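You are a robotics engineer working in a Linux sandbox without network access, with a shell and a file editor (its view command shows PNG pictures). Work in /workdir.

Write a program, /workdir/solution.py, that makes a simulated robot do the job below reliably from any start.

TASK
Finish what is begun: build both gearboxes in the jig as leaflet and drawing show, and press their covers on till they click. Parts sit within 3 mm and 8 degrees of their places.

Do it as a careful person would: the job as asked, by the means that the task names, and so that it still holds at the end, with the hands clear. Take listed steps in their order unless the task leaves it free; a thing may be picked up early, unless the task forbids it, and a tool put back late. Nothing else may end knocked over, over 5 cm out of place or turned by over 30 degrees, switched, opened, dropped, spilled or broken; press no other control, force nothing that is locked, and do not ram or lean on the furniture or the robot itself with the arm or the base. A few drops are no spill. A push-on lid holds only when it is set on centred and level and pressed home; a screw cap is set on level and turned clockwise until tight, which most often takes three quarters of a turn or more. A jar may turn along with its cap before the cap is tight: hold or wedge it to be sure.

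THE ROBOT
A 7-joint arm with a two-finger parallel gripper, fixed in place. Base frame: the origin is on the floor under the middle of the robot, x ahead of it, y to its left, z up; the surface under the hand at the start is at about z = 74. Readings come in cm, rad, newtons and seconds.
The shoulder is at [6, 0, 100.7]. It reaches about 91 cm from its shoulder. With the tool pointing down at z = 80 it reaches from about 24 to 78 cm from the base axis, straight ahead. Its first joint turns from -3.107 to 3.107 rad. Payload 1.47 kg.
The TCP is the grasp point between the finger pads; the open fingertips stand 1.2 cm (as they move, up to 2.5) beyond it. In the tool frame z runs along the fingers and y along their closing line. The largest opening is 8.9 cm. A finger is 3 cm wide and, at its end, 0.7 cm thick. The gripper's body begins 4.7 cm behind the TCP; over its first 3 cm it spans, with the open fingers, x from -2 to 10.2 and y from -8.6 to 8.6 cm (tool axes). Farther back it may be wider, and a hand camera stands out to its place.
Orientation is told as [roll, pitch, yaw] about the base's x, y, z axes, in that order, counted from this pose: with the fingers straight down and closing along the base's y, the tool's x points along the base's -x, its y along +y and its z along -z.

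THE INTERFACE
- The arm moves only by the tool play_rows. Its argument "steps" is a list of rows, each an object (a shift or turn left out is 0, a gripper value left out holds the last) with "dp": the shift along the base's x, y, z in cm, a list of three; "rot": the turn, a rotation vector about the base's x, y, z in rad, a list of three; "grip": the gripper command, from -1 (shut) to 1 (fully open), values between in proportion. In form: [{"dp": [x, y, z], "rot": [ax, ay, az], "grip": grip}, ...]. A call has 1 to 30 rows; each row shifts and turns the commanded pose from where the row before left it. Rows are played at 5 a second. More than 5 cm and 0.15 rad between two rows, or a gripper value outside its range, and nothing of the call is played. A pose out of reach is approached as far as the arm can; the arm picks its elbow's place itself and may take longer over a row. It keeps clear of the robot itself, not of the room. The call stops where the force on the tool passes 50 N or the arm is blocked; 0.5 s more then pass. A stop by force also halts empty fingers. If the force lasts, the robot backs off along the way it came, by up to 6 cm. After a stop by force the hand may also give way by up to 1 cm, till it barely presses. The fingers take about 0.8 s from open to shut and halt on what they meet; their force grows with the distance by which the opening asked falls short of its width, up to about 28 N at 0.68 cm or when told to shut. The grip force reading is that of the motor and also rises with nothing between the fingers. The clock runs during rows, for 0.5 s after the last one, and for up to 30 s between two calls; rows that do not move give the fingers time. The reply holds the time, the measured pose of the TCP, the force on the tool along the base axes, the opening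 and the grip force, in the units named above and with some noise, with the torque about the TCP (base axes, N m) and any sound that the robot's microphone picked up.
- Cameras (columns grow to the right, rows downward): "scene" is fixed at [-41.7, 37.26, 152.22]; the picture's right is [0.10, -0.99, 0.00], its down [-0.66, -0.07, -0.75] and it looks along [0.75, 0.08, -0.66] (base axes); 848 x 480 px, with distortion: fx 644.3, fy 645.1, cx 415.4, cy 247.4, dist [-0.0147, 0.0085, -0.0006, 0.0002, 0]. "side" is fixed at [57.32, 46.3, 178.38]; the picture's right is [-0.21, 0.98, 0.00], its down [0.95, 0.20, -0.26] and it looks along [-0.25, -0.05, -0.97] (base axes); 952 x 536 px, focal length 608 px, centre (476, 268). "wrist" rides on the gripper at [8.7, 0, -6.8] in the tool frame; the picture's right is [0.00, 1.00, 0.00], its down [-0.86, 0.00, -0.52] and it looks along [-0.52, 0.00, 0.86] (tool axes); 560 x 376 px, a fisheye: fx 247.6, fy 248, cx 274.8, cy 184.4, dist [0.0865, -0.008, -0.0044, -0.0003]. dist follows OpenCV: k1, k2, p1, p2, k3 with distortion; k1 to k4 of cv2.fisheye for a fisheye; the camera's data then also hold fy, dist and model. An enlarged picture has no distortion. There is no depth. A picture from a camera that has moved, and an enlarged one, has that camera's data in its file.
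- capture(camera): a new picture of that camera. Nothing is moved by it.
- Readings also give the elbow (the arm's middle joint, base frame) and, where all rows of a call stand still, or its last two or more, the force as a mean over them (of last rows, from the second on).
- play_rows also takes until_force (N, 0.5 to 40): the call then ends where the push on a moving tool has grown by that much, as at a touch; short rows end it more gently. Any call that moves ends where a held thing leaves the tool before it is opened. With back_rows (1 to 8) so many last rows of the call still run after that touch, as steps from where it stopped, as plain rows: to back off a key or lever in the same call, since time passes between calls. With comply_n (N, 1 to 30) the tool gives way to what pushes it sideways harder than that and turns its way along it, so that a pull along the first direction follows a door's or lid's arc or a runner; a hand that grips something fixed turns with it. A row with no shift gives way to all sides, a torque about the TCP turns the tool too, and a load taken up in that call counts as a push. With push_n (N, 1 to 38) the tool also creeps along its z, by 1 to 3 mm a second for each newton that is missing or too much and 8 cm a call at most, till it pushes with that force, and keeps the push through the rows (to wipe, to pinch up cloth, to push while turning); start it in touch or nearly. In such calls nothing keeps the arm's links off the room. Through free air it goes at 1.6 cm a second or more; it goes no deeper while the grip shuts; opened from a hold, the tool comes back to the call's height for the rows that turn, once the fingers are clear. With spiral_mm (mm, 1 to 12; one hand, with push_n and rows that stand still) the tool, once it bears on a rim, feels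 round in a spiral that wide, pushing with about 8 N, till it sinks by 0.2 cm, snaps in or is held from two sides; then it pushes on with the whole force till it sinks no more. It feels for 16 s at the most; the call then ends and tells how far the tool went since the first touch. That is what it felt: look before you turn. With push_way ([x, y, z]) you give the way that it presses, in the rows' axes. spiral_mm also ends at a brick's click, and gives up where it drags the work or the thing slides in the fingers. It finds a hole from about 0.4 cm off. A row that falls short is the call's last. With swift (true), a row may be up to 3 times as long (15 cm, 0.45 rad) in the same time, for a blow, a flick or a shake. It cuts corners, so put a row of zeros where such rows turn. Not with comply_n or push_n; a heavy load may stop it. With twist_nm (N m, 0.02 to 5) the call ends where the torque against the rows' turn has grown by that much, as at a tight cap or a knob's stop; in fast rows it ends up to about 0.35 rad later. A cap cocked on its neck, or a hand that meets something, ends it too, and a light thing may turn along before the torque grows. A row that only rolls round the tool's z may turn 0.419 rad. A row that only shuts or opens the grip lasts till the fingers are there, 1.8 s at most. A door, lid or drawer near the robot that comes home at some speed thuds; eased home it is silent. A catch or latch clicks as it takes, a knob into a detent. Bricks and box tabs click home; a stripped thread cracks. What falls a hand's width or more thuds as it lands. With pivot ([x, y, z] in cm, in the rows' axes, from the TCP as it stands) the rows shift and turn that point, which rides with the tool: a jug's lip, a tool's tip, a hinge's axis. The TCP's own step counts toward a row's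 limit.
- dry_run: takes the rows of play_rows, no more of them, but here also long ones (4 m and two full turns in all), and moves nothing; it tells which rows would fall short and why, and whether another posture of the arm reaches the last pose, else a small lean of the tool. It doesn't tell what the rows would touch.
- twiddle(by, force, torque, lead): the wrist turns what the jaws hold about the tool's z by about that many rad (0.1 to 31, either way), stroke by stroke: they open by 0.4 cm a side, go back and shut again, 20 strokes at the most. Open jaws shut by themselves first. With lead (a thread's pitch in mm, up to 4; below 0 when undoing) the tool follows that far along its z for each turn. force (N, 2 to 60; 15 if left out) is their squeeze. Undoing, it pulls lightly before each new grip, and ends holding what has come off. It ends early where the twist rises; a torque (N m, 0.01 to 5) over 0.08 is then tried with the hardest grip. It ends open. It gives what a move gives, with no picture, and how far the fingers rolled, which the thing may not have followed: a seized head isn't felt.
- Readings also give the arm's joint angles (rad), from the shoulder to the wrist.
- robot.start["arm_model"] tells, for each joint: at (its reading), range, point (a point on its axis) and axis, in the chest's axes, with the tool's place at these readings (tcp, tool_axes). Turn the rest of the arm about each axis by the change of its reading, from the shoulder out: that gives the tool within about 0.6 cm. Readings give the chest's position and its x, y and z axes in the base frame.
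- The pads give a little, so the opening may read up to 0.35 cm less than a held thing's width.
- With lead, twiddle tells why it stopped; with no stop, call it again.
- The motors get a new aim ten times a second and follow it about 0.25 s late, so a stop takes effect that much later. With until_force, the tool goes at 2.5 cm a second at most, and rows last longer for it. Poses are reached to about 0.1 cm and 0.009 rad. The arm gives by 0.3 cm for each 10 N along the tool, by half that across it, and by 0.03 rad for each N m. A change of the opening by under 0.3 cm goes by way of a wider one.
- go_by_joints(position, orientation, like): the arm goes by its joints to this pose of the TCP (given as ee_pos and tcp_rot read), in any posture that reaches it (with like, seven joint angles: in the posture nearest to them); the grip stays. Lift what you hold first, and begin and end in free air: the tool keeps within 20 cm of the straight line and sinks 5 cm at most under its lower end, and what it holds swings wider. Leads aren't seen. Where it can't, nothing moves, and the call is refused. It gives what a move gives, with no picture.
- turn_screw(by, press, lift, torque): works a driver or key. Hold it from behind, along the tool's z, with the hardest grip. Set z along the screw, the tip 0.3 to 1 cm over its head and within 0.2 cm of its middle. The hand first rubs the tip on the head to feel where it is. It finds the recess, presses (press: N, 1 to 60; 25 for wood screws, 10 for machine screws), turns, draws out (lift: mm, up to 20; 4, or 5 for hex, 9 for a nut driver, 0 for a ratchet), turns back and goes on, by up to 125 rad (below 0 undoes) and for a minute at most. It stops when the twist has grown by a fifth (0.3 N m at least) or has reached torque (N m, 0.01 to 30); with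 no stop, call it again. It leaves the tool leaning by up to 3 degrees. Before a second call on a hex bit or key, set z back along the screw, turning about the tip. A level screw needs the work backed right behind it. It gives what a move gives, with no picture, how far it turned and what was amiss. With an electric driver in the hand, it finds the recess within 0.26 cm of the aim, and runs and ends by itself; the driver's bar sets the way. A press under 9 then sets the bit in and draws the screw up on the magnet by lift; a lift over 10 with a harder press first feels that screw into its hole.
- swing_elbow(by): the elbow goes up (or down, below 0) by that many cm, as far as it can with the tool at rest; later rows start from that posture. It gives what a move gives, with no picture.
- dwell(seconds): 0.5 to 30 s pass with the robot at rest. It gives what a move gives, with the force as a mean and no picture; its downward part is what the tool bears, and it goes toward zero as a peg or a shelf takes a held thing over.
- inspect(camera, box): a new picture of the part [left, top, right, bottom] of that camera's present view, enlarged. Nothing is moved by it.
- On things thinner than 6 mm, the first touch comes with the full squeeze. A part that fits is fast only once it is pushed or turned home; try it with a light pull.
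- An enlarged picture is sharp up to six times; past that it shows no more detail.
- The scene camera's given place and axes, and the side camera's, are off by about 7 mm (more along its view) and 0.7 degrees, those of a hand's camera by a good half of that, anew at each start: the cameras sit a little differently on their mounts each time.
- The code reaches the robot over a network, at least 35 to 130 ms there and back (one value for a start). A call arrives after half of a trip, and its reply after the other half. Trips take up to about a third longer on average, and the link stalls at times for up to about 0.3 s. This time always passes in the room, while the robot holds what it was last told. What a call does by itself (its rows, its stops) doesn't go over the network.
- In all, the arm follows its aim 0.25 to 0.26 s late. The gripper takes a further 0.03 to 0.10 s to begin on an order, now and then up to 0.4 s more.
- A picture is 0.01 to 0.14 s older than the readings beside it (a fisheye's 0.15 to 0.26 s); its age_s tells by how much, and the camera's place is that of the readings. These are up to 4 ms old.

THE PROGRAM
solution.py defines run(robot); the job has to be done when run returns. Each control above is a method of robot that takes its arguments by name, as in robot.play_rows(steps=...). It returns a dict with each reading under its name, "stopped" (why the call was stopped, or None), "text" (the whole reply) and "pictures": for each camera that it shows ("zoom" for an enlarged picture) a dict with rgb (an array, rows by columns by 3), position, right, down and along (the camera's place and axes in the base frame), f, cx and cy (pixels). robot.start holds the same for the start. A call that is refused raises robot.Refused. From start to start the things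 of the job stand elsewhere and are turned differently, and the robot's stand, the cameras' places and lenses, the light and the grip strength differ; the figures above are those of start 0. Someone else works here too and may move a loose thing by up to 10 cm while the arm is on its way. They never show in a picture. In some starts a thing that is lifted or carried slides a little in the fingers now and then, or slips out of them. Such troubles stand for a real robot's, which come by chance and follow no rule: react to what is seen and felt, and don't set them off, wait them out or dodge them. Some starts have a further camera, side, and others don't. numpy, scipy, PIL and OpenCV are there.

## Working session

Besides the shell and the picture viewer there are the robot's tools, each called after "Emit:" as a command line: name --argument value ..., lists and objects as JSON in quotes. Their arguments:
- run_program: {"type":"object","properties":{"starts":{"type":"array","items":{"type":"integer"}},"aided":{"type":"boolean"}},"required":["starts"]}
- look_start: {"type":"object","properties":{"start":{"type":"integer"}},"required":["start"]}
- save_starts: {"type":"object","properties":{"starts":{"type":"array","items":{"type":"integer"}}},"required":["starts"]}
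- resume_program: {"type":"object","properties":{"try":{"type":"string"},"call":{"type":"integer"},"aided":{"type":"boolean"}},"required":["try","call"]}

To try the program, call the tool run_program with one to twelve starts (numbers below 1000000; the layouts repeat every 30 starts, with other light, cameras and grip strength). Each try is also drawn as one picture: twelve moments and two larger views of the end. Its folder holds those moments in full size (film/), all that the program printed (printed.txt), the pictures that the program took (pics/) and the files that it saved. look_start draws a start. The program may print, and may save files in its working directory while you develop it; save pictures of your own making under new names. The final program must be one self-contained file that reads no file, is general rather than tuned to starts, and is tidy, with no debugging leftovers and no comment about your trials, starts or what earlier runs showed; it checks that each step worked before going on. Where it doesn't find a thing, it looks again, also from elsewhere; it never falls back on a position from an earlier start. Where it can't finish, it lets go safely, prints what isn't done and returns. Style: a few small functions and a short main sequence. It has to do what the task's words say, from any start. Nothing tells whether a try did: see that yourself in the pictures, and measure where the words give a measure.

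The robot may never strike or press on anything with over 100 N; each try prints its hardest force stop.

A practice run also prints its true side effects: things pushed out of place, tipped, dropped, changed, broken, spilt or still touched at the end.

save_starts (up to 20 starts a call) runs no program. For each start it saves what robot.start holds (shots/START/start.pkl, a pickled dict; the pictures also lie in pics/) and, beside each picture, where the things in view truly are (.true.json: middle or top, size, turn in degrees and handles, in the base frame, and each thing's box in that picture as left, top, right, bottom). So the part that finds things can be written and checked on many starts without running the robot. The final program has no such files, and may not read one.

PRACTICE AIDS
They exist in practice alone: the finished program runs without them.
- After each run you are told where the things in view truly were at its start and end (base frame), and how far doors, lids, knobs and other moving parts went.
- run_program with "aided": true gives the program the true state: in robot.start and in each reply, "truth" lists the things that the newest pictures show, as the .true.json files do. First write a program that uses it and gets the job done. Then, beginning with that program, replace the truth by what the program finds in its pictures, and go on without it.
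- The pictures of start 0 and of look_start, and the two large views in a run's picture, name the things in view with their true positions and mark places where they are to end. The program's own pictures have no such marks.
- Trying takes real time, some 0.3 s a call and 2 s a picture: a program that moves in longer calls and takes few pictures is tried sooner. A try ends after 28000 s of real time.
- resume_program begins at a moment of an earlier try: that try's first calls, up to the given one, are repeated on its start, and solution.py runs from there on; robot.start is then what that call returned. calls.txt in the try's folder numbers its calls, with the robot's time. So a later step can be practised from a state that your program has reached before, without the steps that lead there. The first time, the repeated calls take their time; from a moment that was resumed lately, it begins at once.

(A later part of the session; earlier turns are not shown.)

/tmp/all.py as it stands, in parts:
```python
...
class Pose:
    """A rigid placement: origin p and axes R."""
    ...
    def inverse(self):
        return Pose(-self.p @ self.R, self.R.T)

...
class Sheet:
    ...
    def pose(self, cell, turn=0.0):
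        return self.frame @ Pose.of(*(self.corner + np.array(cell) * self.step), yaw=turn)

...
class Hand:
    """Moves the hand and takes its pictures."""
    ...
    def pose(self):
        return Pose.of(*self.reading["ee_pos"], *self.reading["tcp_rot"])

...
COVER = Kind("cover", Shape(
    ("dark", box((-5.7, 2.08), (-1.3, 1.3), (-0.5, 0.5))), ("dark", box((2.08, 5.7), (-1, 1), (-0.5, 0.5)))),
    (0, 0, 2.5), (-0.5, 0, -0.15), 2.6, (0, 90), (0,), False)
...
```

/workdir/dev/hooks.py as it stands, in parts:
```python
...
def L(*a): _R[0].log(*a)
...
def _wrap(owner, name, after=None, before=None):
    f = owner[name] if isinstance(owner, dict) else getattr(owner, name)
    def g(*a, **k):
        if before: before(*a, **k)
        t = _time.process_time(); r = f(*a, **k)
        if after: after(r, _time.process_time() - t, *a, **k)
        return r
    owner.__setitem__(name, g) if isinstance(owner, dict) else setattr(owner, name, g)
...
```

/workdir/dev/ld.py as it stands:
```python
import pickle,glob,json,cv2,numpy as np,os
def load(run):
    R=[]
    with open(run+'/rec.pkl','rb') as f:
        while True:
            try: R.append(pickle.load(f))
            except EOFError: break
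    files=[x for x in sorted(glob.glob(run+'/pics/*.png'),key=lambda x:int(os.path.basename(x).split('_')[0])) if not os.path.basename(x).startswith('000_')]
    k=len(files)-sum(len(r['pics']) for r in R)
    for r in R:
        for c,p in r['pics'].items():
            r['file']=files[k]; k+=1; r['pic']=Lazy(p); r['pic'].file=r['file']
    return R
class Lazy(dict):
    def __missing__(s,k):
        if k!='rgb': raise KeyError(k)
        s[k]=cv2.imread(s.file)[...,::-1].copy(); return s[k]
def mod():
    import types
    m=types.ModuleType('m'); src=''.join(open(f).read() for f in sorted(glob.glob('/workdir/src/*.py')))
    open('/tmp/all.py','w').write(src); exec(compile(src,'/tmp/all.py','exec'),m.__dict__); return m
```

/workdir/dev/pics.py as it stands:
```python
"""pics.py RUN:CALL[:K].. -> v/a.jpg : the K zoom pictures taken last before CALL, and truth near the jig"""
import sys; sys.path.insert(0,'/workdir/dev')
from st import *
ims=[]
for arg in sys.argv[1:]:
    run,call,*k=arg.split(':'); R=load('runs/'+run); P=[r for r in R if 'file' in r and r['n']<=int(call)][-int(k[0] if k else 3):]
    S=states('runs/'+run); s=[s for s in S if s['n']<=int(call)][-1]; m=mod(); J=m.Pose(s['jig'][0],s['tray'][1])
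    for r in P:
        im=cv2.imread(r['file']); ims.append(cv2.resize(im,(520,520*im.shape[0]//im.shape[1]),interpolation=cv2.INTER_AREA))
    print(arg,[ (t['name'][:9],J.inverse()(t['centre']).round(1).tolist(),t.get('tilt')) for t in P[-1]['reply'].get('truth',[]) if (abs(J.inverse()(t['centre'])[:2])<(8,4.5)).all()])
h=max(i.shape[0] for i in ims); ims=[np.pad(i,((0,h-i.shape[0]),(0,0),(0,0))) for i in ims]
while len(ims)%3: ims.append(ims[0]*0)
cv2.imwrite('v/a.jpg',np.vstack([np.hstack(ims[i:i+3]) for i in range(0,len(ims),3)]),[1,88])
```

View /workdir/v/a.jpg

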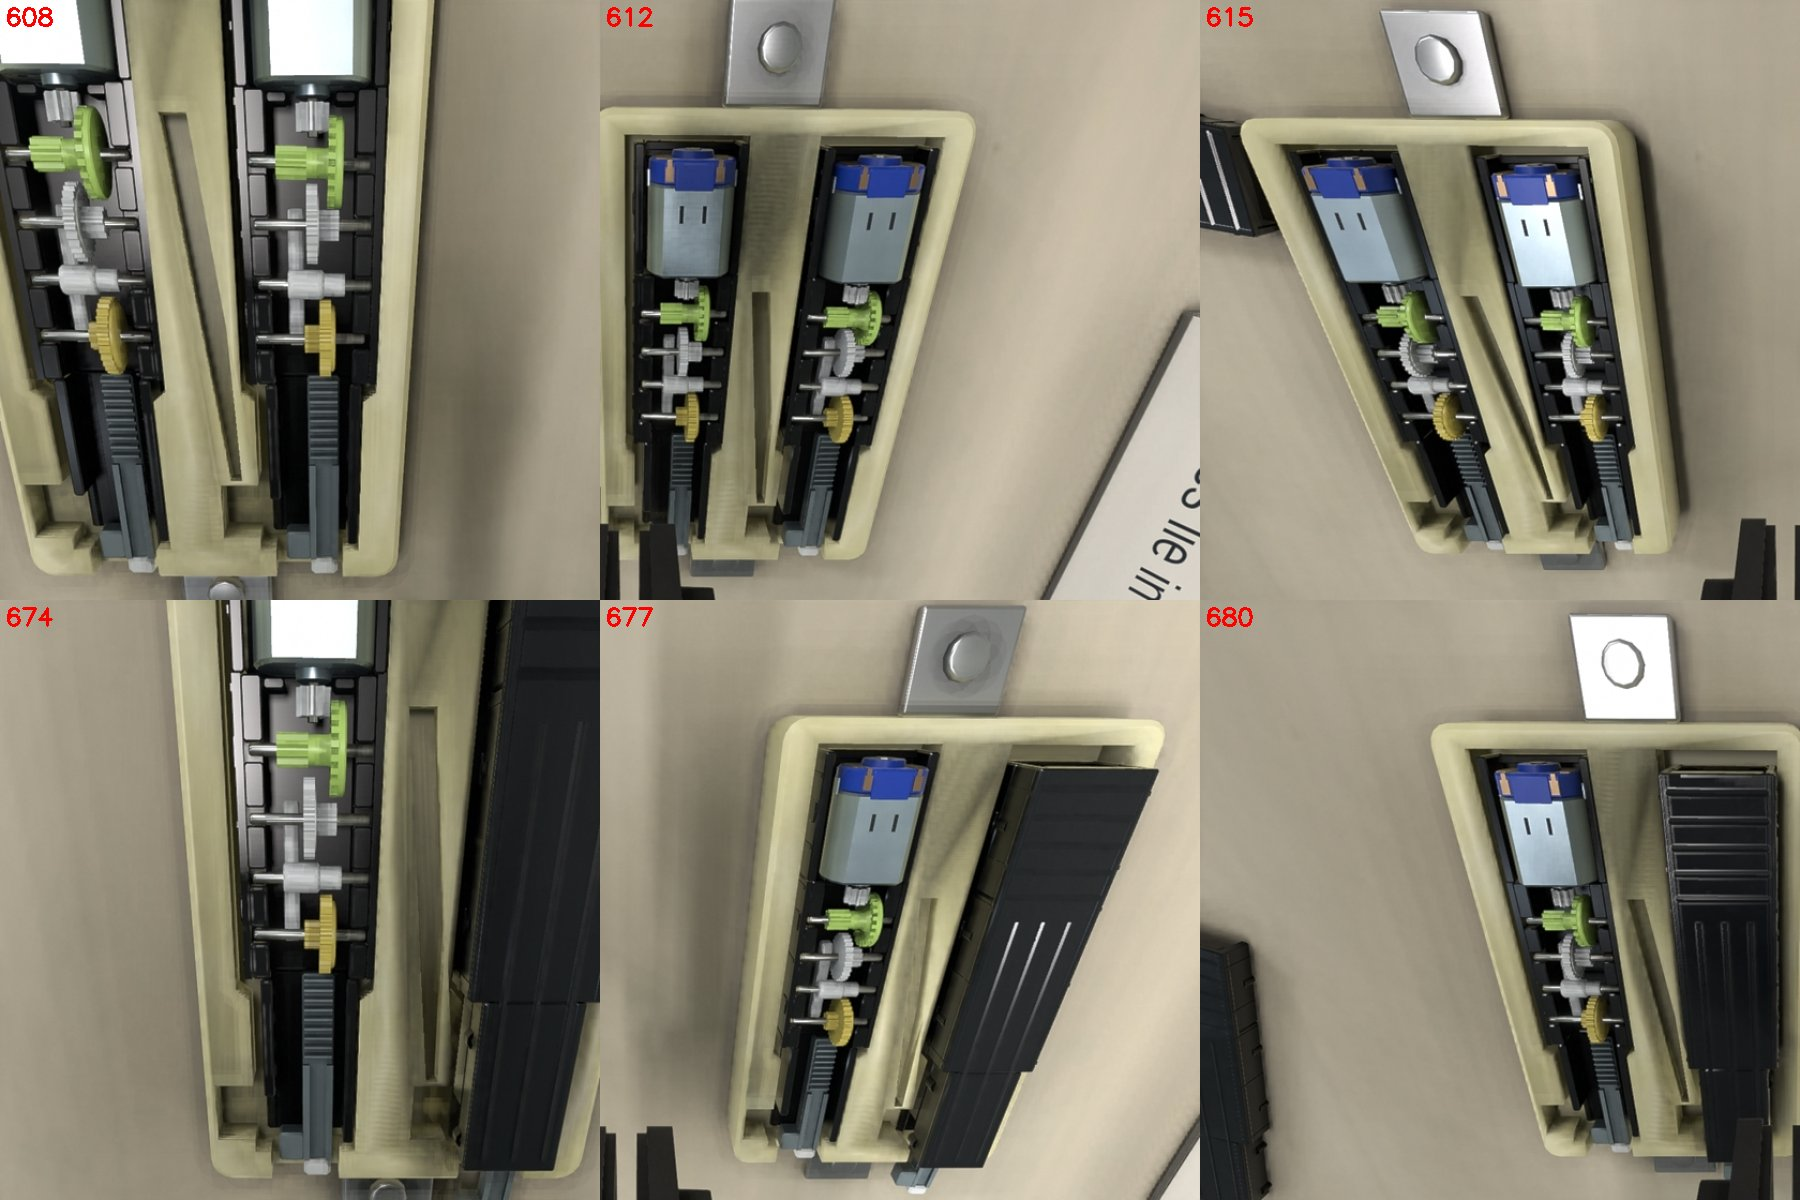

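```bash
cd /workdir; cat dev/resume.py | cut -c1-260; cat dev/mk.sh; ls runs/026_start56/pics | grep png | tr '\n' ' ' | sed 's/_zoom.png//g'; python3 - <<'E'
import cv2,numpy as np,glob
F=sorted(glob.glob('runs/026_start56/pics/*_zoom.png'))
F=F[-66:][::3]
ims=[]
for f in F:
    im=cv2.imread(f); s=300/max(im.shape[:2]); im=cv2.resize(im,None,fx=s,fy=s,interpolation=cv2.INTER_AREA)
    c=np.zeros((300,300,3),np.uint8); c[:im.shape[0],:im.shape[1]]=im; cv2.putText(c,f[-12:-9],(5,25),0,.8,(0,0,255),2); ims.append(c)
while len(ims)%6: ims.append(ims[0]*0)
cv2.imwrite('v/a.jpg',np.vstack([np.hstack(ims[i:i+6]) for i in range(0,len(ims),6)]),[1,85])
E
```

```text
"""usage: resume.py RUN CALL FIRST_STEP [N_STEPS]  -> dev/res_snip.py (state at or before CALL; steps counted 0..13)"""
import sys,base64,zlib; sys.path.insert(0,'/workdir/dev')
from st import *
run,call,first=sys.argv[1],int(sys.argv[2]),int(sys.argv[3]); count=int(sys.argv[4]) if len(sys.argv)>4 else 14
S=states(run); s=[s for s in S if s['n']<=call][-1]; g=np.load(run+'/ground.npz')
s=dict(s); s['ground']=g['ground']; s['on_table']=g['on_table']
blob=base64.b64encode(zlib.compress(pickle.dumps(s),9)).decode(); print('state of call',s['n'],s['kind'],len(blob))
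open('dev/res_snip.py','w').write(f'''

def _init(b, hand):
    import base64, zlib, pickle
    s = pickle.loads(zlib.decompress(base64.b64decode("{blob}")))
    P = lambda a: Pose(*a); K = {{k.name: k for k in LEAFLET_ORDER}}
    b.hand = hand; hand.fix = P(s['fix']); b.tray = P(s['tray']); b.jig = P(s['jig']); b.housings = [P(h) for h in s['housings']]
    b.plan = Sheet(b.tray @ Pose.of(20, -2), (130, 60), .1); b.forks = [b.tray @ f for f in FORKS]; b.table_colour = s['colour']
    b.parts = [Part(K[n], P(p), l) for n, p, l in s['parts']]; b.ground = s['ground']; b.on_table = s['on_table']; b.slots = s.get('slots') or [h((6.12, 0, 0)) for h in b.housings]
    np.savez_compressed('ground.npz', ground=b.ground, on_table=b.on_table)
Bench.__init__ = _init
_cnt = [0]
def _gate(f):
    def g(b, part, n):
        k = 2 * LEAFLET_ORDER.index(part.kind) + n
        if _cnt[0] or k == {first}:
            _cnt[0] = 1
            if k >= {first + count}: raise Trouble('the test is over')
            f(b, part, n)
    return g
install, close = _gate(install), _gate(close)
_run2 = run
def run(robot):
    a = robot.dwell(seconds=.5); a = dict(a); a['pictures'] = robot.capture(camera='wrist')['pictures']
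    class W:
        start = a; Refused = robot.Refused
        def __getattr__(s, k): return getattr(robot, k)
    _run2(W())
''')
cd /workdir; cat src/*.py dev/rec.py dev/hooks.py "$@" > solution.py; python3 -c "import solution"
000_scene.png 000_side.png 000_wrist.png 003_wrist.png 008 012 015 019 025 029 032 036 040 041 045 046 049 050 054 055 059 062 066 070 073 077 081 084 088 112 116 119 134 137 141 159 162 165 182 185 188 204 207 210 238 241 244 258 261 264 282 285 288 301 304 307 322 325 329 350 353 356 379 382 385 409 412 415 418 422 425 428 429 432 435 438 457 460 463 475 478 481 502 505 508 520 523 526 547 550 553 564 567 570 581 584 587 611 614 617 629 632 635 652 655 658 668 671 674 700 703 706 718 721 724 744 747 750 763 766 769 
```

View /workdir/v/a.jpg

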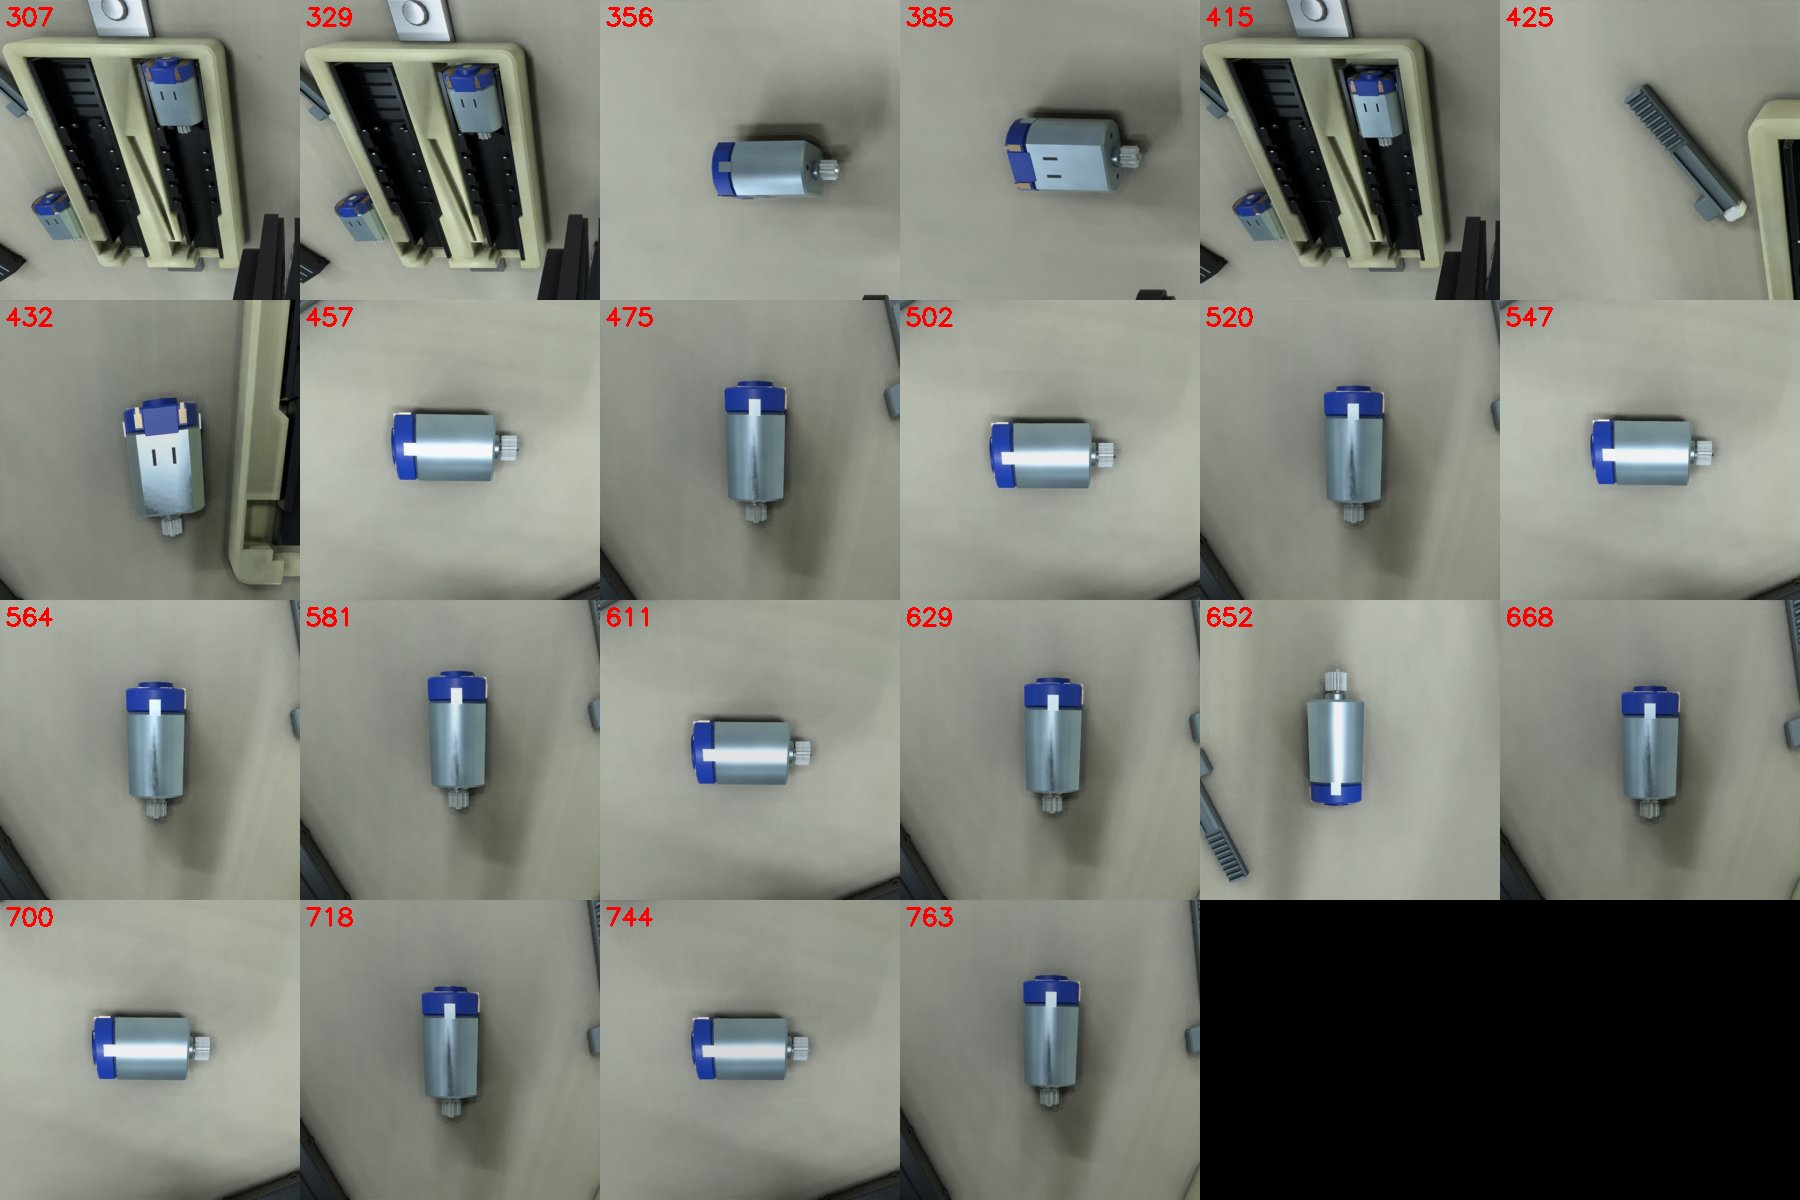

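```bash
cd /workdir; cat > dev/exp_rack.py <<'E'

_W = {}
_play = Hand.play
def _watch(hand, rows, **o):
    r = _play(hand, rows, **o)
    if _W.get('b'):
        b, n = _W['b'], _W['n']; J = Pose(b.jig.p, b.tray.R).inverse(); q = J(hand.pose.p)
        if abs(q[0]) < 5 and abs(q[1] - (2.2, -2.2)[n]) < 1 and q[2] < 7.5:
            T = {}
            for cam in ('wrist', 'scene'):
                for t in hand.robot.capture(camera=cam).get('truth', []):
                    p = J(t['centre'])
                    if abs(p[0]) < 8 and abs(p[1] - (2.2, -2.2)[n]) < 1: T[t['name']] = p
            L('   W', n, q, f'w{hand.width}', o, hand.reading['ft_force'], *[f"{k.split()[-1][:4]}{T[k]}" for k in ('housing half', 'housing cover', 'slide rack') if k in T])
    return r
Hand.play = _watch
_wrap(_G, 'lay_in', before=lambda h, kind, *a: _W.update(b=_W['bb']) if kind is COVER else None)
_wrap(_G, 'close', before=lambda b, part, n: _W.update(bb=b, n=n), after=lambda *a: _W.update(b=None))
E
bash dev/mk.sh dev/exp_rack.py
```

```text
(no output)
```

Emit:
run_program --starts '[56,65,63]' --aided true

```text
start 56: the program ran to its end; ended at 806 s after 432 calls; force stops 0; side effects: none; picture: runs/027_start56/film.png
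truly, at the start (base frame, cm): housing half middle [50.1, 30.2, 75.4], turned -45.0 degrees; can motor middle [46.8, 21.4, 74.8], turned -39.0 degrees; crown wheel middle [33.0, 52.7, 75.6], turned -45.0 degrees; stop pawl middle [36.1, 49.6, 75.5], turned -45.0 degrees; step wheel middle [39.3, 46.4, 75.6], turned -45.0 degrees; cam wheel middle [42.4, 43.3, 75.6], turned -45.0 degrees; slide rack middle [40.5, 27.0, 74.3], turned -13.0 degrees; housing half middle [47.0, 27.1, 75.4], turned -45.0 degrees; can motor middle [28.9, 28.0, 74.8], turned 96.0 degrees; crown wheel middle [29.5, 49.1, 75.6], turned -45.0 degrees; stop pawl middle [32.6, 46.0, 75.5], turned -45.0 degrees; step wheel middle [35.7, 42.9, 75.6], turned -45.0 degrees; cam wheel middle [38.8, 39.8, 75.6], turned -45.0 degrees; slide rack middle [72.8, 12.8, 74.3], turned -134.0 degrees; housing cover middle [40.7, 15.0, 74.5], turned -11.0 degrees; housing cover middle [60.5, 28.7, 74.5], turned 127.0 degrees
truly, at the end (base frame, cm): housing half middle [50.1, 30.2, 75.4], turned -45.0 degrees; can motor middle [39.8, 22.4, 75.0], turned -36.0 degrees; crown wheel middle [33.0, 52.7, 75.6], turned -45.0 degrees; stop pawl middle [36.1, 49.6, 75.5], turned -45.0 degrees; step wheel middle [39.3, 46.4, 75.6], turned -45.0 degrees; cam wheel middle [42.4, 43.3, 75.6], turned -45.0 degrees; slide rack middle [40.5, 27.0, 74.3], turned -13.0 degrees; housing half middle [47.0, 27.1, 75.4], turned -45.0 degrees; can motor middle [47.3, 32.8, 75.9], turned -45.0 degrees; crown wheel middle [29.5, 49.1, 75.6], turned -45.0 degrees; stop pawl middle [32.6, 46.0, 75.5], turned -45.0 degrees; step wheel middle [35.7, 42.9, 75.6], turned -45.0 degrees; cam wheel middle [38.8, 39.8, 75.6], turned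 -45.0 degrees; slide rack middle [72.8, 12.8, 74.3], turned -134.0 degrees; housing cover middle [40.7, 15.0, 74.5], turned -11.0 degrees; housing cover middle [60.5, 28.7, 74.5], turned 127.0 degrees
Stopped, as a motor couldn't be brought to its seat. Not done: motor 2, crown wheel 1, crown wheel 2, stop pawl 1, stop pawl 2, step wheel 1, step wheel 2, cam wheel 1, cam wheel 2, rack 1, rack 2, cover 1, cover 2

start 65: the program ran to its end; ended at 1084 s after 744 calls; force stops 0; side effects: none; picture: runs/027_start65/film.png
truly, at the start (base frame, cm): housing half middle [46.6, 26.6, 75.4], turned -45.0 degrees; can motor middle [18.8, 50.4, 74.8], turned -120.0 degrees; crown wheel middle [29.5, 49.1, 75.6], turned -45.0 degrees; stop pawl middle [32.6, 46.0, 75.5], turned -45.0 degrees; step wheel middle [35.7, 42.9, 75.6], turned -45.0 degrees; cam wheel middle [38.8, 39.8, 75.6], turned -45.0 degrees; slide rack middle [55.9, 15.4, 74.3], turned -173.0 degrees; housing half middle [43.4, 23.5, 75.4], turned -45.0 degrees; can motor middle [29.4, 27.7, 74.8], turned 47.0 degrees; crown wheel middle [26.0, 45.6, 75.6], turned -45.0 degrees; stop pawl middle [29.1, 42.5, 75.5], turned -45.0 degrees; step wheel middle [32.2, 39.4, 75.6], turned -45.0 degrees; cam wheel middle [35.3, 36.3, 75.6], turned -45.0 degrees; slide rack middle [47.2, 6.4, 74.3], turned 31.0 degrees; housing cover middle [32.9, 21.3, 74.5], turned -145.0 degrees; housing cover middle [36.9, 10.7, 74.5], turned -65.0 degrees
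truly, at the end (base frame, cm): housing half middle [46.8, 26.5, 75.4], turned -45.0 degrees; can motor middle [44.1, 29.3, 75.9], turned -45.0 degrees; crown wheel middle [45.6, 27.8, 75.8], turned -46.0 degrees; stop pawl middle [43.9, 23.3, 75.7], turned -45.0 degrees; step wheel middle [46.3, 27.1, 75.8], turned -45.0 degrees; cam wheel middle [47.7, 25.6, 75.8], turned -45.0 degrees; slide rack middle [47.2, 20.0, 75.4], turned -46.0 degrees; housing half middle [43.7, 23.5, 75.4], turned -45.0 degrees; can motor middle [41.0, 26.1, 75.9], turned -44.0 degrees; crown wheel middle [42.4, 24.7, 75.8], turned -45.0 degrees; stop pawl middle [47.0, 26.3, 75.7], turned -45.0 degrees; step wheel middle [43.2, 24.0, 75.8], turned -45.0 degrees; cam wheel middle [44.6, 22.6, 75.8], turned -45.0 degrees; slide rack middle [50.6, 22.7, 75.4], turned -48.0 degrees; housing cover middle [46.8, 26.5, 76.5], turned -45.0 degrees; housing cover middle [43.6, 23.5, 76.5], turned -45.0 degrees
Both gearboxes are built, and their covers have clicked on.

start 63: the program ran to its end; ended at 1188 s after 740 calls; force stops 0; side effects: none; picture: runs/027_start63/film.png
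truly, at the start (base frame, cm): housing half middle [46.8, -9.1, 75.4], turned -90.0 degrees; can motor middle [39.8, 10.6, 74.8], turned 126.0 degrees; crown wheel middle [50.6, 18.9, 75.6], turned -90.0 degrees; stop pawl middle [50.6, 14.5, 75.5], turned -90.0 degrees; step wheel middle [50.6, 10.1, 75.6], turned -90.0 degrees; cam wheel middle [50.6, 5.7, 75.6], turned -90.0 degrees; slide rack middle [39.9, -33.9, 74.3], turned -178.0 degrees; housing half middle [42.4, -9.1, 75.4], turned -90.0 degrees; can motor middle [50.9, 0.2, 74.8], turned -122.0 degrees; crown wheel middle [45.6, 18.9, 75.6], turned -90.0 degrees; stop pawl middle [45.6, 14.5, 75.5], turned -90.0 degrees; step wheel middle [45.6, 10.1, 75.6], turned -90.0 degrees; cam wheel middle [45.6, 5.7, 75.6], turned -90.0 degrees; slide rack middle [34.3, -25.7, 74.3], turned 5.0 degrees; housing cover middle [32.2, -15.4, 74.5], turned 125.0 degrees; housing cover middle [35.7, 1.4, 74.5], turned 63.0 degrees
truly, at the end (base frame, cm): housing half middle [46.9, -9.2, 75.4], turned -90.0 degrees; can motor middle [46.9, -5.4, 75.9], turned -90.0 degrees; crown wheel middle [42.4, -7.6, 75.8], turned -90.0 degrees; stop pawl middle [46.9, -9.5, 75.7], turned -90.0 degrees; step wheel middle [46.9, -8.5, 75.8], turned -90.0 degrees; cam wheel middle [46.8, -10.5, 75.8], turned -90.0 degrees; slide rack middle [46.9, -13.7, 75.4], turned -89.0 degrees; housing half middle [42.5, -9.3, 75.4], turned -90.0 degrees; can motor middle [42.5, -5.4, 75.9], turned -90.0 degrees; crown wheel middle [46.9, -7.5, 75.8], turned -90.0 degrees; stop pawl middle [42.4, -9.6, 75.7], turned -90.0 degrees; step wheel middle [42.5, -8.5, 75.8], turned -90.0 degrees; cam wheel middle [42.4, -10.6, 75.8], turned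 -90.0 degrees; slide rack middle [42.4, -13.6, 75.4], turned -90.0 degrees; housing cover middle [42.5, -9.3, 76.5], turned -90.0 degrees; housing cover middle [46.9, -9.2, 76.5], turned -90.0 degrees
Both gearboxes are built, and their covers have clicked on.
```

```bash
cd /workdir; grep -A200 "install cover 0" runs/027_start65/log.txt | grep " W \|snap\|press" | cut -c1-210; echo; grep -A200 "install cover 0" runs/027_start63/log.txt | grep " W \|snap\|press" | cut -c1-210 | head -14
```

```text
[601 947s]    W 0 [-0.34  2.3   5.88] w2.59 {'until_force': 5} [0.2, 0.1, 0.0] half[0.04 2.24 1.4 ] cove[0.26 2.31 3.6 ] rack[4.36 2.17 1.4 ]
[604 949s]    W 0 [-0.33  2.28  5.56] w2.59 {} [-0.2, 0.3, -0.7] half[0.04 2.24 1.4 ] cove[0.26 2.31 3.2 ] rack[4.36 2.17 1.4 ]
[607 950s]    W 0 [-0.43  2.29  5.63] w2.59 {} [-0.3, 0.2, -1.2] half[0.04 2.24 1.4 ] cove[0.18 2.24 3.3 ] rack[4.36 2.17 1.4 ]
[610 952s]    W 0 [-0.42  2.28  5.62] w2.59 {} [-0.6, 0.3, -0.2] half[0.04 2.24 1.4 ] cove[0.18 2.24 3.3 ] rack[4.36 2.17 1.4 ]
[613 954s]    W 0 [-0.42  2.27  5.62] w2.59 {} [0.5, 0.6, 0.3] half[0.04 2.24 1.4 ] cove[0.18 2.24 3.3 ] rack[4.36 2.17 1.4 ]
[616 956s]    W 0 [-0.42  2.27  5.67] w2.59 {} [-0.5, -1.1, 0.8] half[0.04 2.24 1.4 ] cove[0.18 2.24 3.4 ] rack[4.36 2.17 1.4 ]
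[619 957s]    W 0 [-0.42  2.25  5.66] w2.59 {} [0.7, -0.6, -0.3] half[0.04 2.24 1.4 ] cove[0.18 2.24 3.4 ] rack[4.36 2.17 1.4 ]
[622 959s]    W 0 [-0.31  2.25  5.71] w2.59 {} [0.6, 0.1, 0.2] half[0.04 2.24 1.4 ] cove[0.33 2.24 3.4 ] rack[4.36 2.17 1.4 ]
[625 961s]    W 0 [-0.44  2.21  5.63] w2.59 {} [-0.1, -0.1, 0.3] half[0.04 2.24 1.4 ] cove[0.18 2.24 3.3 ] rack[4.36 2.17 1.4 ]
[628 962s]    W 0 [-0.33  2.25  5.5 ] w2.59 {} [0.4, 0.2, -0.7] half[0.04 2.24 1.4 ] cove[0.33 2.24 3.2 ] rack[4.36 2.17 1.4 ]
[631 964s]    W 0 [-0.4   2.25  5.52] w2.59 {} [0.3, 0.0, 0.0] half[0.04 2.24 1.4 ] cove[0.18 2.24 3.2 ] rack[4.36 2.17 1.4 ]
[634 966s]    W 0 [-0.36  2.25  5.56] w2.59 {} [0.0, 0.8, 0.0] half[0.04 2.24 1.4 ] cove[0.26 2.31 3.3 ] rack[4.36 2.17 1.4 ]
[637 968s]    W 0 [-0.35  2.29  4.94] w2.59 {'until_force': 5} [0.9, 1.0, 0.6] half[0.26 2.31 1.4 ] cove[0.26 2.31 2.6 ] rack[5.63 2.32 1.4 ]
[640 970s]    W 0 [-0.42  2.28  4.94] w2.59 {} [0.1, -0.5, 2.7] half[0.18 2.38 1.4 ] cove[0.11 2.31 2.6 ] rack[5.63 2.32 1.4 ]
[643 971s]    W 0 [-0.44  2.28  4.83] w3.25 {} [0.1, -0.1, 0.2] half[0.18 2.38 1.4 ] cove[0.18 2.24 2.6 ] rack[5.63 2.32 1.4 ]
[646 973s]    W 0 [-0.5   2.35  6.43] w3.25 {} [0.1, 0.9, -0.7] half[0.18 2.38 1.4 ] cove[0.18 2.24 2.6 ] rack[5.63 2.32 1.4 ]
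[649 975s]    W 0 [-0.37  2.32  7.02] w0.89 {} [0.5, 0.0, -0.2] half[0.18 2.38 1.4 ] cove[0.18 2.24 2.6 ] rack[5.63 2.32 1.4 ]
[652 976s]    W 0 [-0.37  2.25  6.41] w0.89 {} [0.0, 1.3, -0.3] half[0.18 2.38 1.4 ] cove[0.18 2.24 2.6 ] rack[5.63 2.32 1.4 ]
[653 980s]    # stopped in row 14: the force on the tool changed by as much as was asked; the commanded pose now lies on the row's line, as far along as the tool got  ['heard: snap'] [46.39, 26.99, 79.49] 0.7
[655 980s]    W 0 [-0.38  2.37  5.49] w0.7 {'until_force': 12} [0.9, -0.3, 1.2] half[0.26 2.31 1.4 ] cove[0.26 2.31 2.5 ] rack[5.63 2.32 1.4 ]
[658 981s]    W 0 [-0.47  2.12  7.03] w0.7 {} [0.1, 0.1, 0.1] half[0.26 2.31 1.4 ] cove[0.26 2.31 2.5 ] rack[5.63 2.32 1.4 ]
[658 981s]   pressed ['heard: snap']
[713 1063s]    W 1 [-0.36 -2.13  5.85] w2.58 {'until_force': 5} [0.2, 0.0, 0.1] half[ 0.05 -2.14  1.4 ] cove[ 0.19 -2.14  3.6 ] rack[ 4.43 -2.14  1.4 ]
[716 1065s]    W 1 [-0.28 -2.04  5.59] w2.58 {} [-0.2, 0.6, 0.6] half[ 0.05 -2.14  1.4 ] cove[ 0.26 -2.07  3.3 ] rack[ 4.43 -2.14  1.4 ]
[719 1067s]    W 1 [-0.33 -2.07  5.65] w2.58 {} [0.2, 0.1, -0.2] half[ 0.05 -2.14  1.4 ] cove[ 0.12 -2.07  3.3 ] rack[ 4.43 -2.14  1.4 ]
[722 1069s]    W 1 [-0.24 -2.11  4.93] w2.58 {'until_force': 5} [-0.7, 0.4, 1.2] half[ 0.19 -2.14  1.4 ] cove[ 0.26 -2.07  2.6 ] rack[ 5.21 -2.07  1.4 ]
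[725 1070s]    W 1 [-0.34 -2.15  4.92] w2.58 {} [0.2, 0.4, -0.4] half[ 0.19 -2.14  1.4 ] cove[ 0.19 -2.14  2.6 ] rack[ 5.21 -2.07  1.4 ]
[728 1072s]    W 1 [-0.34 -2.14  4.91] w3.24 {} [0.0, -0.2, -0.6] half[ 0.19 -2.14  1.4 ] cove[ 0.19 -2.14  2.6 ] rack[ 5.21 -2.07  1.4 ]
[731 1074s]    W 1 [-0.4  -2.09  6.32] w3.24 {} [0.3, 0.3, 0.6] half[ 0.19 -2.14  1.4 ] cove[ 0.19 -2.14  2.6 ] rack[ 5.21 -2.07  1.4 ]
[734 1075s]    W 1 [-0.43 -2.02  7.03] w0.86 {} [0.1, 0.6, -0.3] half[ 0.19 -2.14  1.4 ] cove[ 0.19 -2.14  2.6 ] rack[ 5.21 -2.07  1.4 ]
[737 1077s]    W 1 [-0.42 -2.14  6.47] w0.86 {} [-0.2, -0.4, -0.3] half[ 0.19 -2.14  1.4 ] cove[ 0.19 -2.14  2.6 ] rack[ 5.21 -2.07  1.4 ]
[738 1080s]    # stopped in row 15: the force on the tool changed by as much as was asked; the commanded pose now lies on the row's line, as far along as the tool got  ['heard: snap'] [43.25, 23.83, 79.51] 0.74
[740 1080s]    W 1 [-0.36 -2.09  5.51] w0.74 {'until_force': 12} [0.2, -0.1, 1.8] half[ 0.19 -2.    1.4 ] cove[ 0.19 -2.    2.5 ] rack[ 5.14 -2.    1.4 ]
[743 1082s]    W 1 [-0.5  -2.21  6.91] w0.74 {} [0.1, 0.0, 0.1] half[ 0.19 -2.    1.4 ] cove[ 0.12 -2.07  2.5 ] rack[ 5.14 -2.    1.4 ]
[743 1082s]   pressed ['heard: snap']

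[676 1089s]    # stopped in row 13: the force on the tool changed by as much as was asked; the commanded pose now lies on the row's line, as far along as the tool got  ['heard: snap'] [42.54, -8.68, 79.5] 0.72
[677 1090s]   pressed ['heard: snap']
[738 1186s]    # stopped in row 12: the force on the tool changed by as much as was asked; the commanded pose now lies on the row's line, as far along as the tool got  ['heard: snap'] [46.9, -8.65, 79.5] 0.71
[739 1187s]   pressed ['heard: snap']
```

```bash
cd /workdir; cut -c1-200 runs/027_start56/log.txt | head -70
```

```text
[30 43s] sweep [-9 12 33 54] -7
[55 87s]   housing [0.08 2.27 0.  ] y0 0.2 err [-0.06 -0.05]
[64 99s]   housing [ 0.08 -2.12  0.  ] y0 -0.0 err [-0.07 -0.05]
[64 99s] parts 52s crow [-27.9   6.1] | stop [-23.5   6.1] | step [-19.1   6.1] | cam  [-14.7   1.1] | crow [-27.9   1.1] | stop [-23.5   1.1] | step [-19.1   1.1] | cam  [-14.7   6.1] | cove [  4.3 -
[64 99s] install motor 0
[73 139s]   measure motor [-13.3  -14.3    0.73] y141 tilt 6 like 0.78 1s err 0.1 z0.8 t0
[94 176s]   felt motor 0.58
[103 185s]   measure motor [-3.84  2.18  1.84] y0 tilt 0 like 0.57 1s err 0.2 z1.9 t0
[103 185s]   housing [0.1  2.29 0.  ] y0 0.2 err [-0.04 -0.02]
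[103 185s]   near motor [-0.06 -0.1  -0.01] [-0.  0. -0.]
[103 185s] install motor 1
[112 197s]   measure motor NONE 9s
[112 197s] SWEEP [19.] -10
[116 215s]   EXAMINE lost motor [ 3.64 -6.32  1.  ] y7
[125 227s]   measure motor [ 3.91 -6.36  0.75] y9 tilt 79 like 0.52 9s err 0.2 z0.8 t0
[125 227s]   staging took 18
[125 227s] STAGE motor  w 2.50 pick [ 3.63 -6.51  1.55] y-82 [ 6. 55.] release [-1.36 -9.36  1.09] y-82 [  0. -25.] tilt 2
[137 279s]    # stopped in row 7: the force on the tool changed by as much as was asked; the commanded pose now lies on the row's line, as far along as the tool got  [] [41.38, 23.94, 77.63] 2.61
[148 292s]   measure motor [-1.18 -9.97  0.97] y6 tilt 6 like 0.51 1s err 0.2 z1.0 t90
[155 307s]   PICK FAILED 2.93 1.94
[155 307s]   DROPPED motor [ -1.2  -10.05   0.77] y6
[164 316s]   measure motor [ -1.09 -10.     0.93] y5 tilt 8 like 0.49 1s err 0.1 z1.0 t90
[164 316s] STAGE motor  w 3.30 pick [-1.11 -9.81  0.31] y-85 [3. 0.] release [-1.26 -9.96  0.24] y-85 [0. 5.] tilt 3
[187 360s]   measure motor [ -1.38 -10.16   0.97] y7 tilt 5 like 0.52 1s err 0.1 z1.0 t90
[194 377s]   PICK FAILED 2.93 1.94
[194 377s]   DROPPED motor [ -1.38 -10.23   0.77] y6
[203 387s]   measure motor [ -1.28 -10.25   0.95] y6 tilt 8 like 0.48 1s err 0.1 z1.0 t90
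[203 387s] STAGE motor  w 2.00 pick [ -1.25 -10.19   0.48] y-173 [-7.  0.] release [ -1.31 -10.2    0.37] y-173 [ 0. -5.] tilt 1
[211 412s]   PICK FAILED 3.0 1.999999999999998
[211 412s]   DROPPED motor [ -1.28 -10.25   0.95] y6
[220 421s]   measure motor [ -1.4  -10.2    0.98] y7 tilt 11 like 0.59 1s err 0.2 z1.0 t90
[227 439s]   PICK FAILED 2.92 1.94
[227 439s]   DROPPED motor [ -1.48 -10.21   0.77] y7
[236 448s]   measure motor [ -1.27 -10.22   0.94] y8 tilt 3 like 0.46 1s err 0.1 z1.0 t90
[243 461s]   PICK FAILED 2.88 1.94
[243 461s]   DROPPED motor [ -1.27 -10.22   0.94] y8
[252 470s]   measure motor [ -1.28 -10.2    0.94] y8 tilt 7 like 0.49 1s err 0.1 z1.0 t90
[252 470s] STAGE motor  w 3.30 pick [ -1.25 -10.4    0.33] y-82 [3. 0.] release [ -1.3  -10.46   0.24] y-82 [ 0. -5.] tilt 1
[270 508s]   unwind [1.473, 0.003, -0.876, 2.244, 0.003, 0.895, -1.759]
[279 520s]   measure motor [ -1.38 -10.32   1.  ] y9 tilt 4 like 0.51 1s err 0.1 z1.0 t90
[286 536s]   PICK FAILED 2.92 1.94
[286 536s]   DROPPED motor [ -1.39 -10.41   0.77] y9
[295 545s]   measure motor [ -1.3  -10.27   0.95] y9 tilt 8 like 0.48 1s err 0.1 z1.0 t90
[295 545s] STAGE motor  w 2.00 pick [ -0.88 -10.15   0.49] y-171 [-7.  0.] release [ -0.92 -10.24   0.34] y-171 [ 0. -5.] tilt 1
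[304 570s]   PICK FAILED 3.01 2.0000000000000013
[304 570s]   DROPPED motor [ -1.3  -10.27   0.95] y9
[306 578s]   unwind [1.539, 0.012, -0.956, 2.239, 0.012, 0.895, -1.78]
[315 592s]   measure motor [ -1.45 -10.16   1.02] y9 tilt 9 like 0.59 1s err 0.2 z1.0 t90
[315 592s] STAGE motor  w 2.00 pick [ -1.05 -10.     0.45] y-171 [-9.  0.] release [ -0.99 -10.13   0.25] y-171 [0. 0.] tilt 0
[325 615s]   PICK FAILED 2.97 2.0000000000000013
[325 615s]   DROPPED motor [ -1.45 -10.16   1.02] y9
[327 623s]   unwind [1.271, 0.005, -0.684, 2.243, 0.007, 0.894, -1.773]
[336 637s]   measure motor [ -1.47 -10.04   0.97] y9 tilt 10 like 0.60 1s err 0.2 z1.0 t90
[344 657s]   PICK FAILED 2.93 1.94
[344 657s]   DROPPED motor [ -1.56 -10.05   0.77] y8
[353 666s]   measure motor [ -1.37 -10.06   0.97] y8 tilt 8 like 0.47 1s err 0.1 z1.0 t90
[353 666s] STAGE motor  w 3.30 pick [ -1.38 -10.07   0.56] y-82 [3. 0.] release [ -1.43 -10.24   0.42] y-82 [ 0. -5.] tilt 2
[372 707s]   unwind [1.26, 0.005, -0.66, 2.239, 0.0, 0.902, -1.754]
[381 718s]   measure motor [ -1.53 -10.29   0.97] y10 tilt 5 like 0.53 1s err 0.1 z1.0 t90
[388 735s]   PICK FAILED 2.91 1.94
[388 735s]   DROPPED motor [ -1.54 -10.38   0.77] y8
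[397 744s]   measure motor [ -1.47 -10.38   0.93] y8 tilt 7 like 0.48 1s err 0.2 z1.0 t90
[397 744s] STAGE motor  w 3.30 pick [ -1.45 -10.58   0.62] y-82 [3. 0.] release [ -1.5  -10.63   0.54] y-82 [ 0. -5.] tilt 2
[420 782s]   measure motor [ -1.73 -10.48   0.98] y10 tilt 6 like 0.52 2s err 0.2 z1.0 t90
[431 805s]   PICK FAILED 2.9 1.94
[431 805s]   DROPPED motor [ -1.74 -10.56   0.77] y9
[432 806s] end 203
```

```bash
cd /workdir; cat dev/st.py; cat dev/inh.py; cat dev/t_mot.py; cat dev/t_maps2.py | head -30; python3 dev/pics.py 027_start56:112 027_start56:125 027_start56:148
```

```text
import sys; sys.path.insert(0,'/workdir/dev')
from ld import *; from mont import mont; from ov import *
np.set_printoptions(precision=2,suppress=True,linewidth=200)
def states(run):
    S=[]
    with open(run+'/states.pkl','rb') as f:
        while True:
            try: S.append(pickle.load(f))
            except EOFError: return S
def bench(m,run,s):
    P=lambda a:m.Pose(*a); K={k.name:k for k in m.LEAFLET_ORDER}
    b=m.Bench.__new__(m.Bench); b.tray=P(s['tray']); b.jig=P(s['jig']); b.housings=[P(h) for h in s['housings']]
    b.plan=m.Sheet(b.tray@m.Pose.of(20,-2),(130,60),.1); b.forks=[b.tray@f for f in m.FORKS]; b.table_colour=s['colour']
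    b.parts=[m.Part(K[n],P(p),l) for n,p,l in s['parts']]; g=np.load(run+'/ground.npz'); b.ground=g['ground']; b.on_table=g['on_table']; b.fix=P(s['fix']); b.slots=s.get('slots') or [h((6.12,0,0)) for h in b.housings]; return b
def views(m,R,s,k=3):
    P=[r for r in R if 'file' in r and r['n']>s['n']][:k]; return [m.View(r['pic'],m.Pose(*s['fix'])) for r in P],(P[-1]['reply'].get('truth') if P else None)
NAME={'motor':'can motor','rack':'slide rack','cover':'housing cover'}
def near(T,name,p):
    c=[t for t in T if t['name']==NAME.get(name,name)]; return min(c,key=lambda t:np.linalg.norm(np.array(t['centre'])-p)) if c else None
# all close-ups of parts in a housing, with truth
import sys; sys.path.insert(0,'/workdir/dev')
from st import *
def cases(m,runs,kinds=None):
    for run in runs:
        R=load(run); S=states(run)
        for i,s in enumerate(S):
            if s['kind']!='examine': continue
            b=bench(m,run,s); part=b.parts[s['part']]; g=m.Pose(*s['guess'])
            if kinds and part.kind.name[:4] not in kinds: continue
            n=[n for n,h in enumerate(b.housings) if (np.abs(h.inverse()(g.p)[:2])<(7,1.5)).all()]
            if not n: continue
            V,T=views(m,R,s)
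            if len(V)<3 or not T: continue
            if i+1<len(S): b.housings=[m.Pose(*h) for h in S[i+1]['housings']]
            seat=b.housings[n[0]]@m.Pose(part.kind.seat); t=near(T,part.kind.name,seat.p)
            if not t or np.linalg.norm(t['centre']-seat.p)>2: continue
            ok=abs(t['centre'][2]-seat.p[2]+.1*(part.kind is m.PAWL))<.06 and (t['tilt'] in (0,1,90) or part.kind is m.PAWL) and not (part.kind is m.RACK and t['tilt'])
            reach=part.kind.shape.radius+1.7; sheet=m.Sheet(m.Pose(g.p,b.tray.R),(2*reach,2*reach),.03)
            yield dict(run=run,n=s['n'],b=b,part=part,guess=g,seat=seat,t=t,ok=ok,V=V,sheet=sheet,sights=[b.read(v,sheet,b.others(part)) for v in V])
if __name__=='__main__':
    m=mod(); last=None
    for c in cases(m,sys.argv[2:],sys.argv[1].split(',')):
        k=c['part'].kind; S=c['sights']; seat=c['seat']
        if (c['run'],k,c['t']['centre'])==last: continue
        last=(c['run'],k,c['t']['centre'])
        lv=m.best_fit(S,k.shape,[seat],m.FLAT); fr=m.best_fit(S,k.shape,[lv],m.FREE); a,f=m.match(S,k.shape,lv),m.match(S,k.shape,fr)
        d=lambda p:(seat.inverse()@m.tidied(k,p)).minus(m.Pose())*[1,1,1,57,57,57]
        print(k.name[:4],'ok ' if c['ok'] else 'BAD',c['run'][9:],c['n'],f"z{c['t']['centre'][2]-74:.1f} t{c['t']['tilt']} ratio {a/f:.2f} like {m.likeness(S,k.shape,lv):.2f}",d(lv)[[0,1,5]],d(fr)[:5],flush=True)
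import sys; sys.path.insert(0,'/workdir/dev')
from st import *
for run in sys.argv[1:]:
    R=load(run); S=states(run); m=mod(); J=m.Pose(S[0]['jig'][0],S[0]['tray'][1]); out={0:[],1:[]}
    for r in R:
        T=r['reply'].get('truth')
        if not T or 'file' not in r: continue
        for t in T:
            if t['name']=='housing half':
                for u in T:
                    d=J.inverse()(u['centre'])-J.inverse()(t['centre'])
                    if u['name']=='can motor' and abs(d[1])<.5 and abs(d[0]+3.9)<.8:
                        o=out[int(J.inverse()(t['centre'])[1]>0)]; x=(round(d[0],2),round(d[2],1),u['tilt'])
                        if not o or o[-1][1]!=x: o.append((r['n'],x))
    for k in out: print(run[5:],k,' '.join(f"{n}:{x[0]}"+(f"/{x[1]}/{x[2]}" if x[1]!=.5 or x[2] else '') for n,x in out[k]))
import sys; sys.path.insert(0,'/workdir/dev')
from inh import *
m=mod(); ims=[]
for a in sys.argv[1:]:
    run,n,kind=a.split(':')
    for c in cases(m,['runs/'+run],[kind.ljust(4)]):
        if c['n']!=int(n): continue
        k=c['part'].kind; lv=m.best_fit(c['sights'],k.shape,[c['seat']],m.FLAT); sh=m.Sheet(c['seat'],(5.6,3),.0222)
        S=[c['b'].read(v,sh,c['b'].others(c['part'])) for v in c['V']]
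        for mode in (0,1):
          for v,s in zip(c['V'],S):
            im=cv2.cvtColor(((s[k.shape.colours[0]]+1)*127).astype(np.uint8),cv2.COLOR_GRAY2BGR) if mode else (255*np.clip(v.sample(sh.points)/220,0,1)**.6).astype(np.uint8)[...,::-1].copy()
            if mode:
              for pc in k.shape.pieces:
                rays=lv(pc)-v.camera.p; cc=sh.cells(v.camera.p+rays*(sh.frame.p[2]-v.camera.p[2])/rays[:,2:]); cv2.polylines(im,[cv2.convexHull((cc*16).astype(np.int32))],True,(0,0,255),1,cv2.LINE_AA,4)
            ims.append(im[::-1])
        break
mont(ims,'v/a.jpg',6)
027_start56:112 [('housing h', [0.1, 2.3, 1.4], 0), ('housing h', [0.2, -2.1, 1.4], 0), ('can motor', [-3.7, 2.2, 1.9], 0)]
027_start56:125 [('housing h', [0.1, 2.3, 1.4], 0), ('housing h', [0.2, -2.1, 1.4], 0), ('can motor', [-3.7, 2.2, 1.9], 0)]
027_start56:148 [('housing h', [0.1, 2.3, 1.4], 0), ('housing h', [0.2, -2.1, 1.4], 0), ('can motor', [-3.7, 2.2, 1.9], 0)]
```

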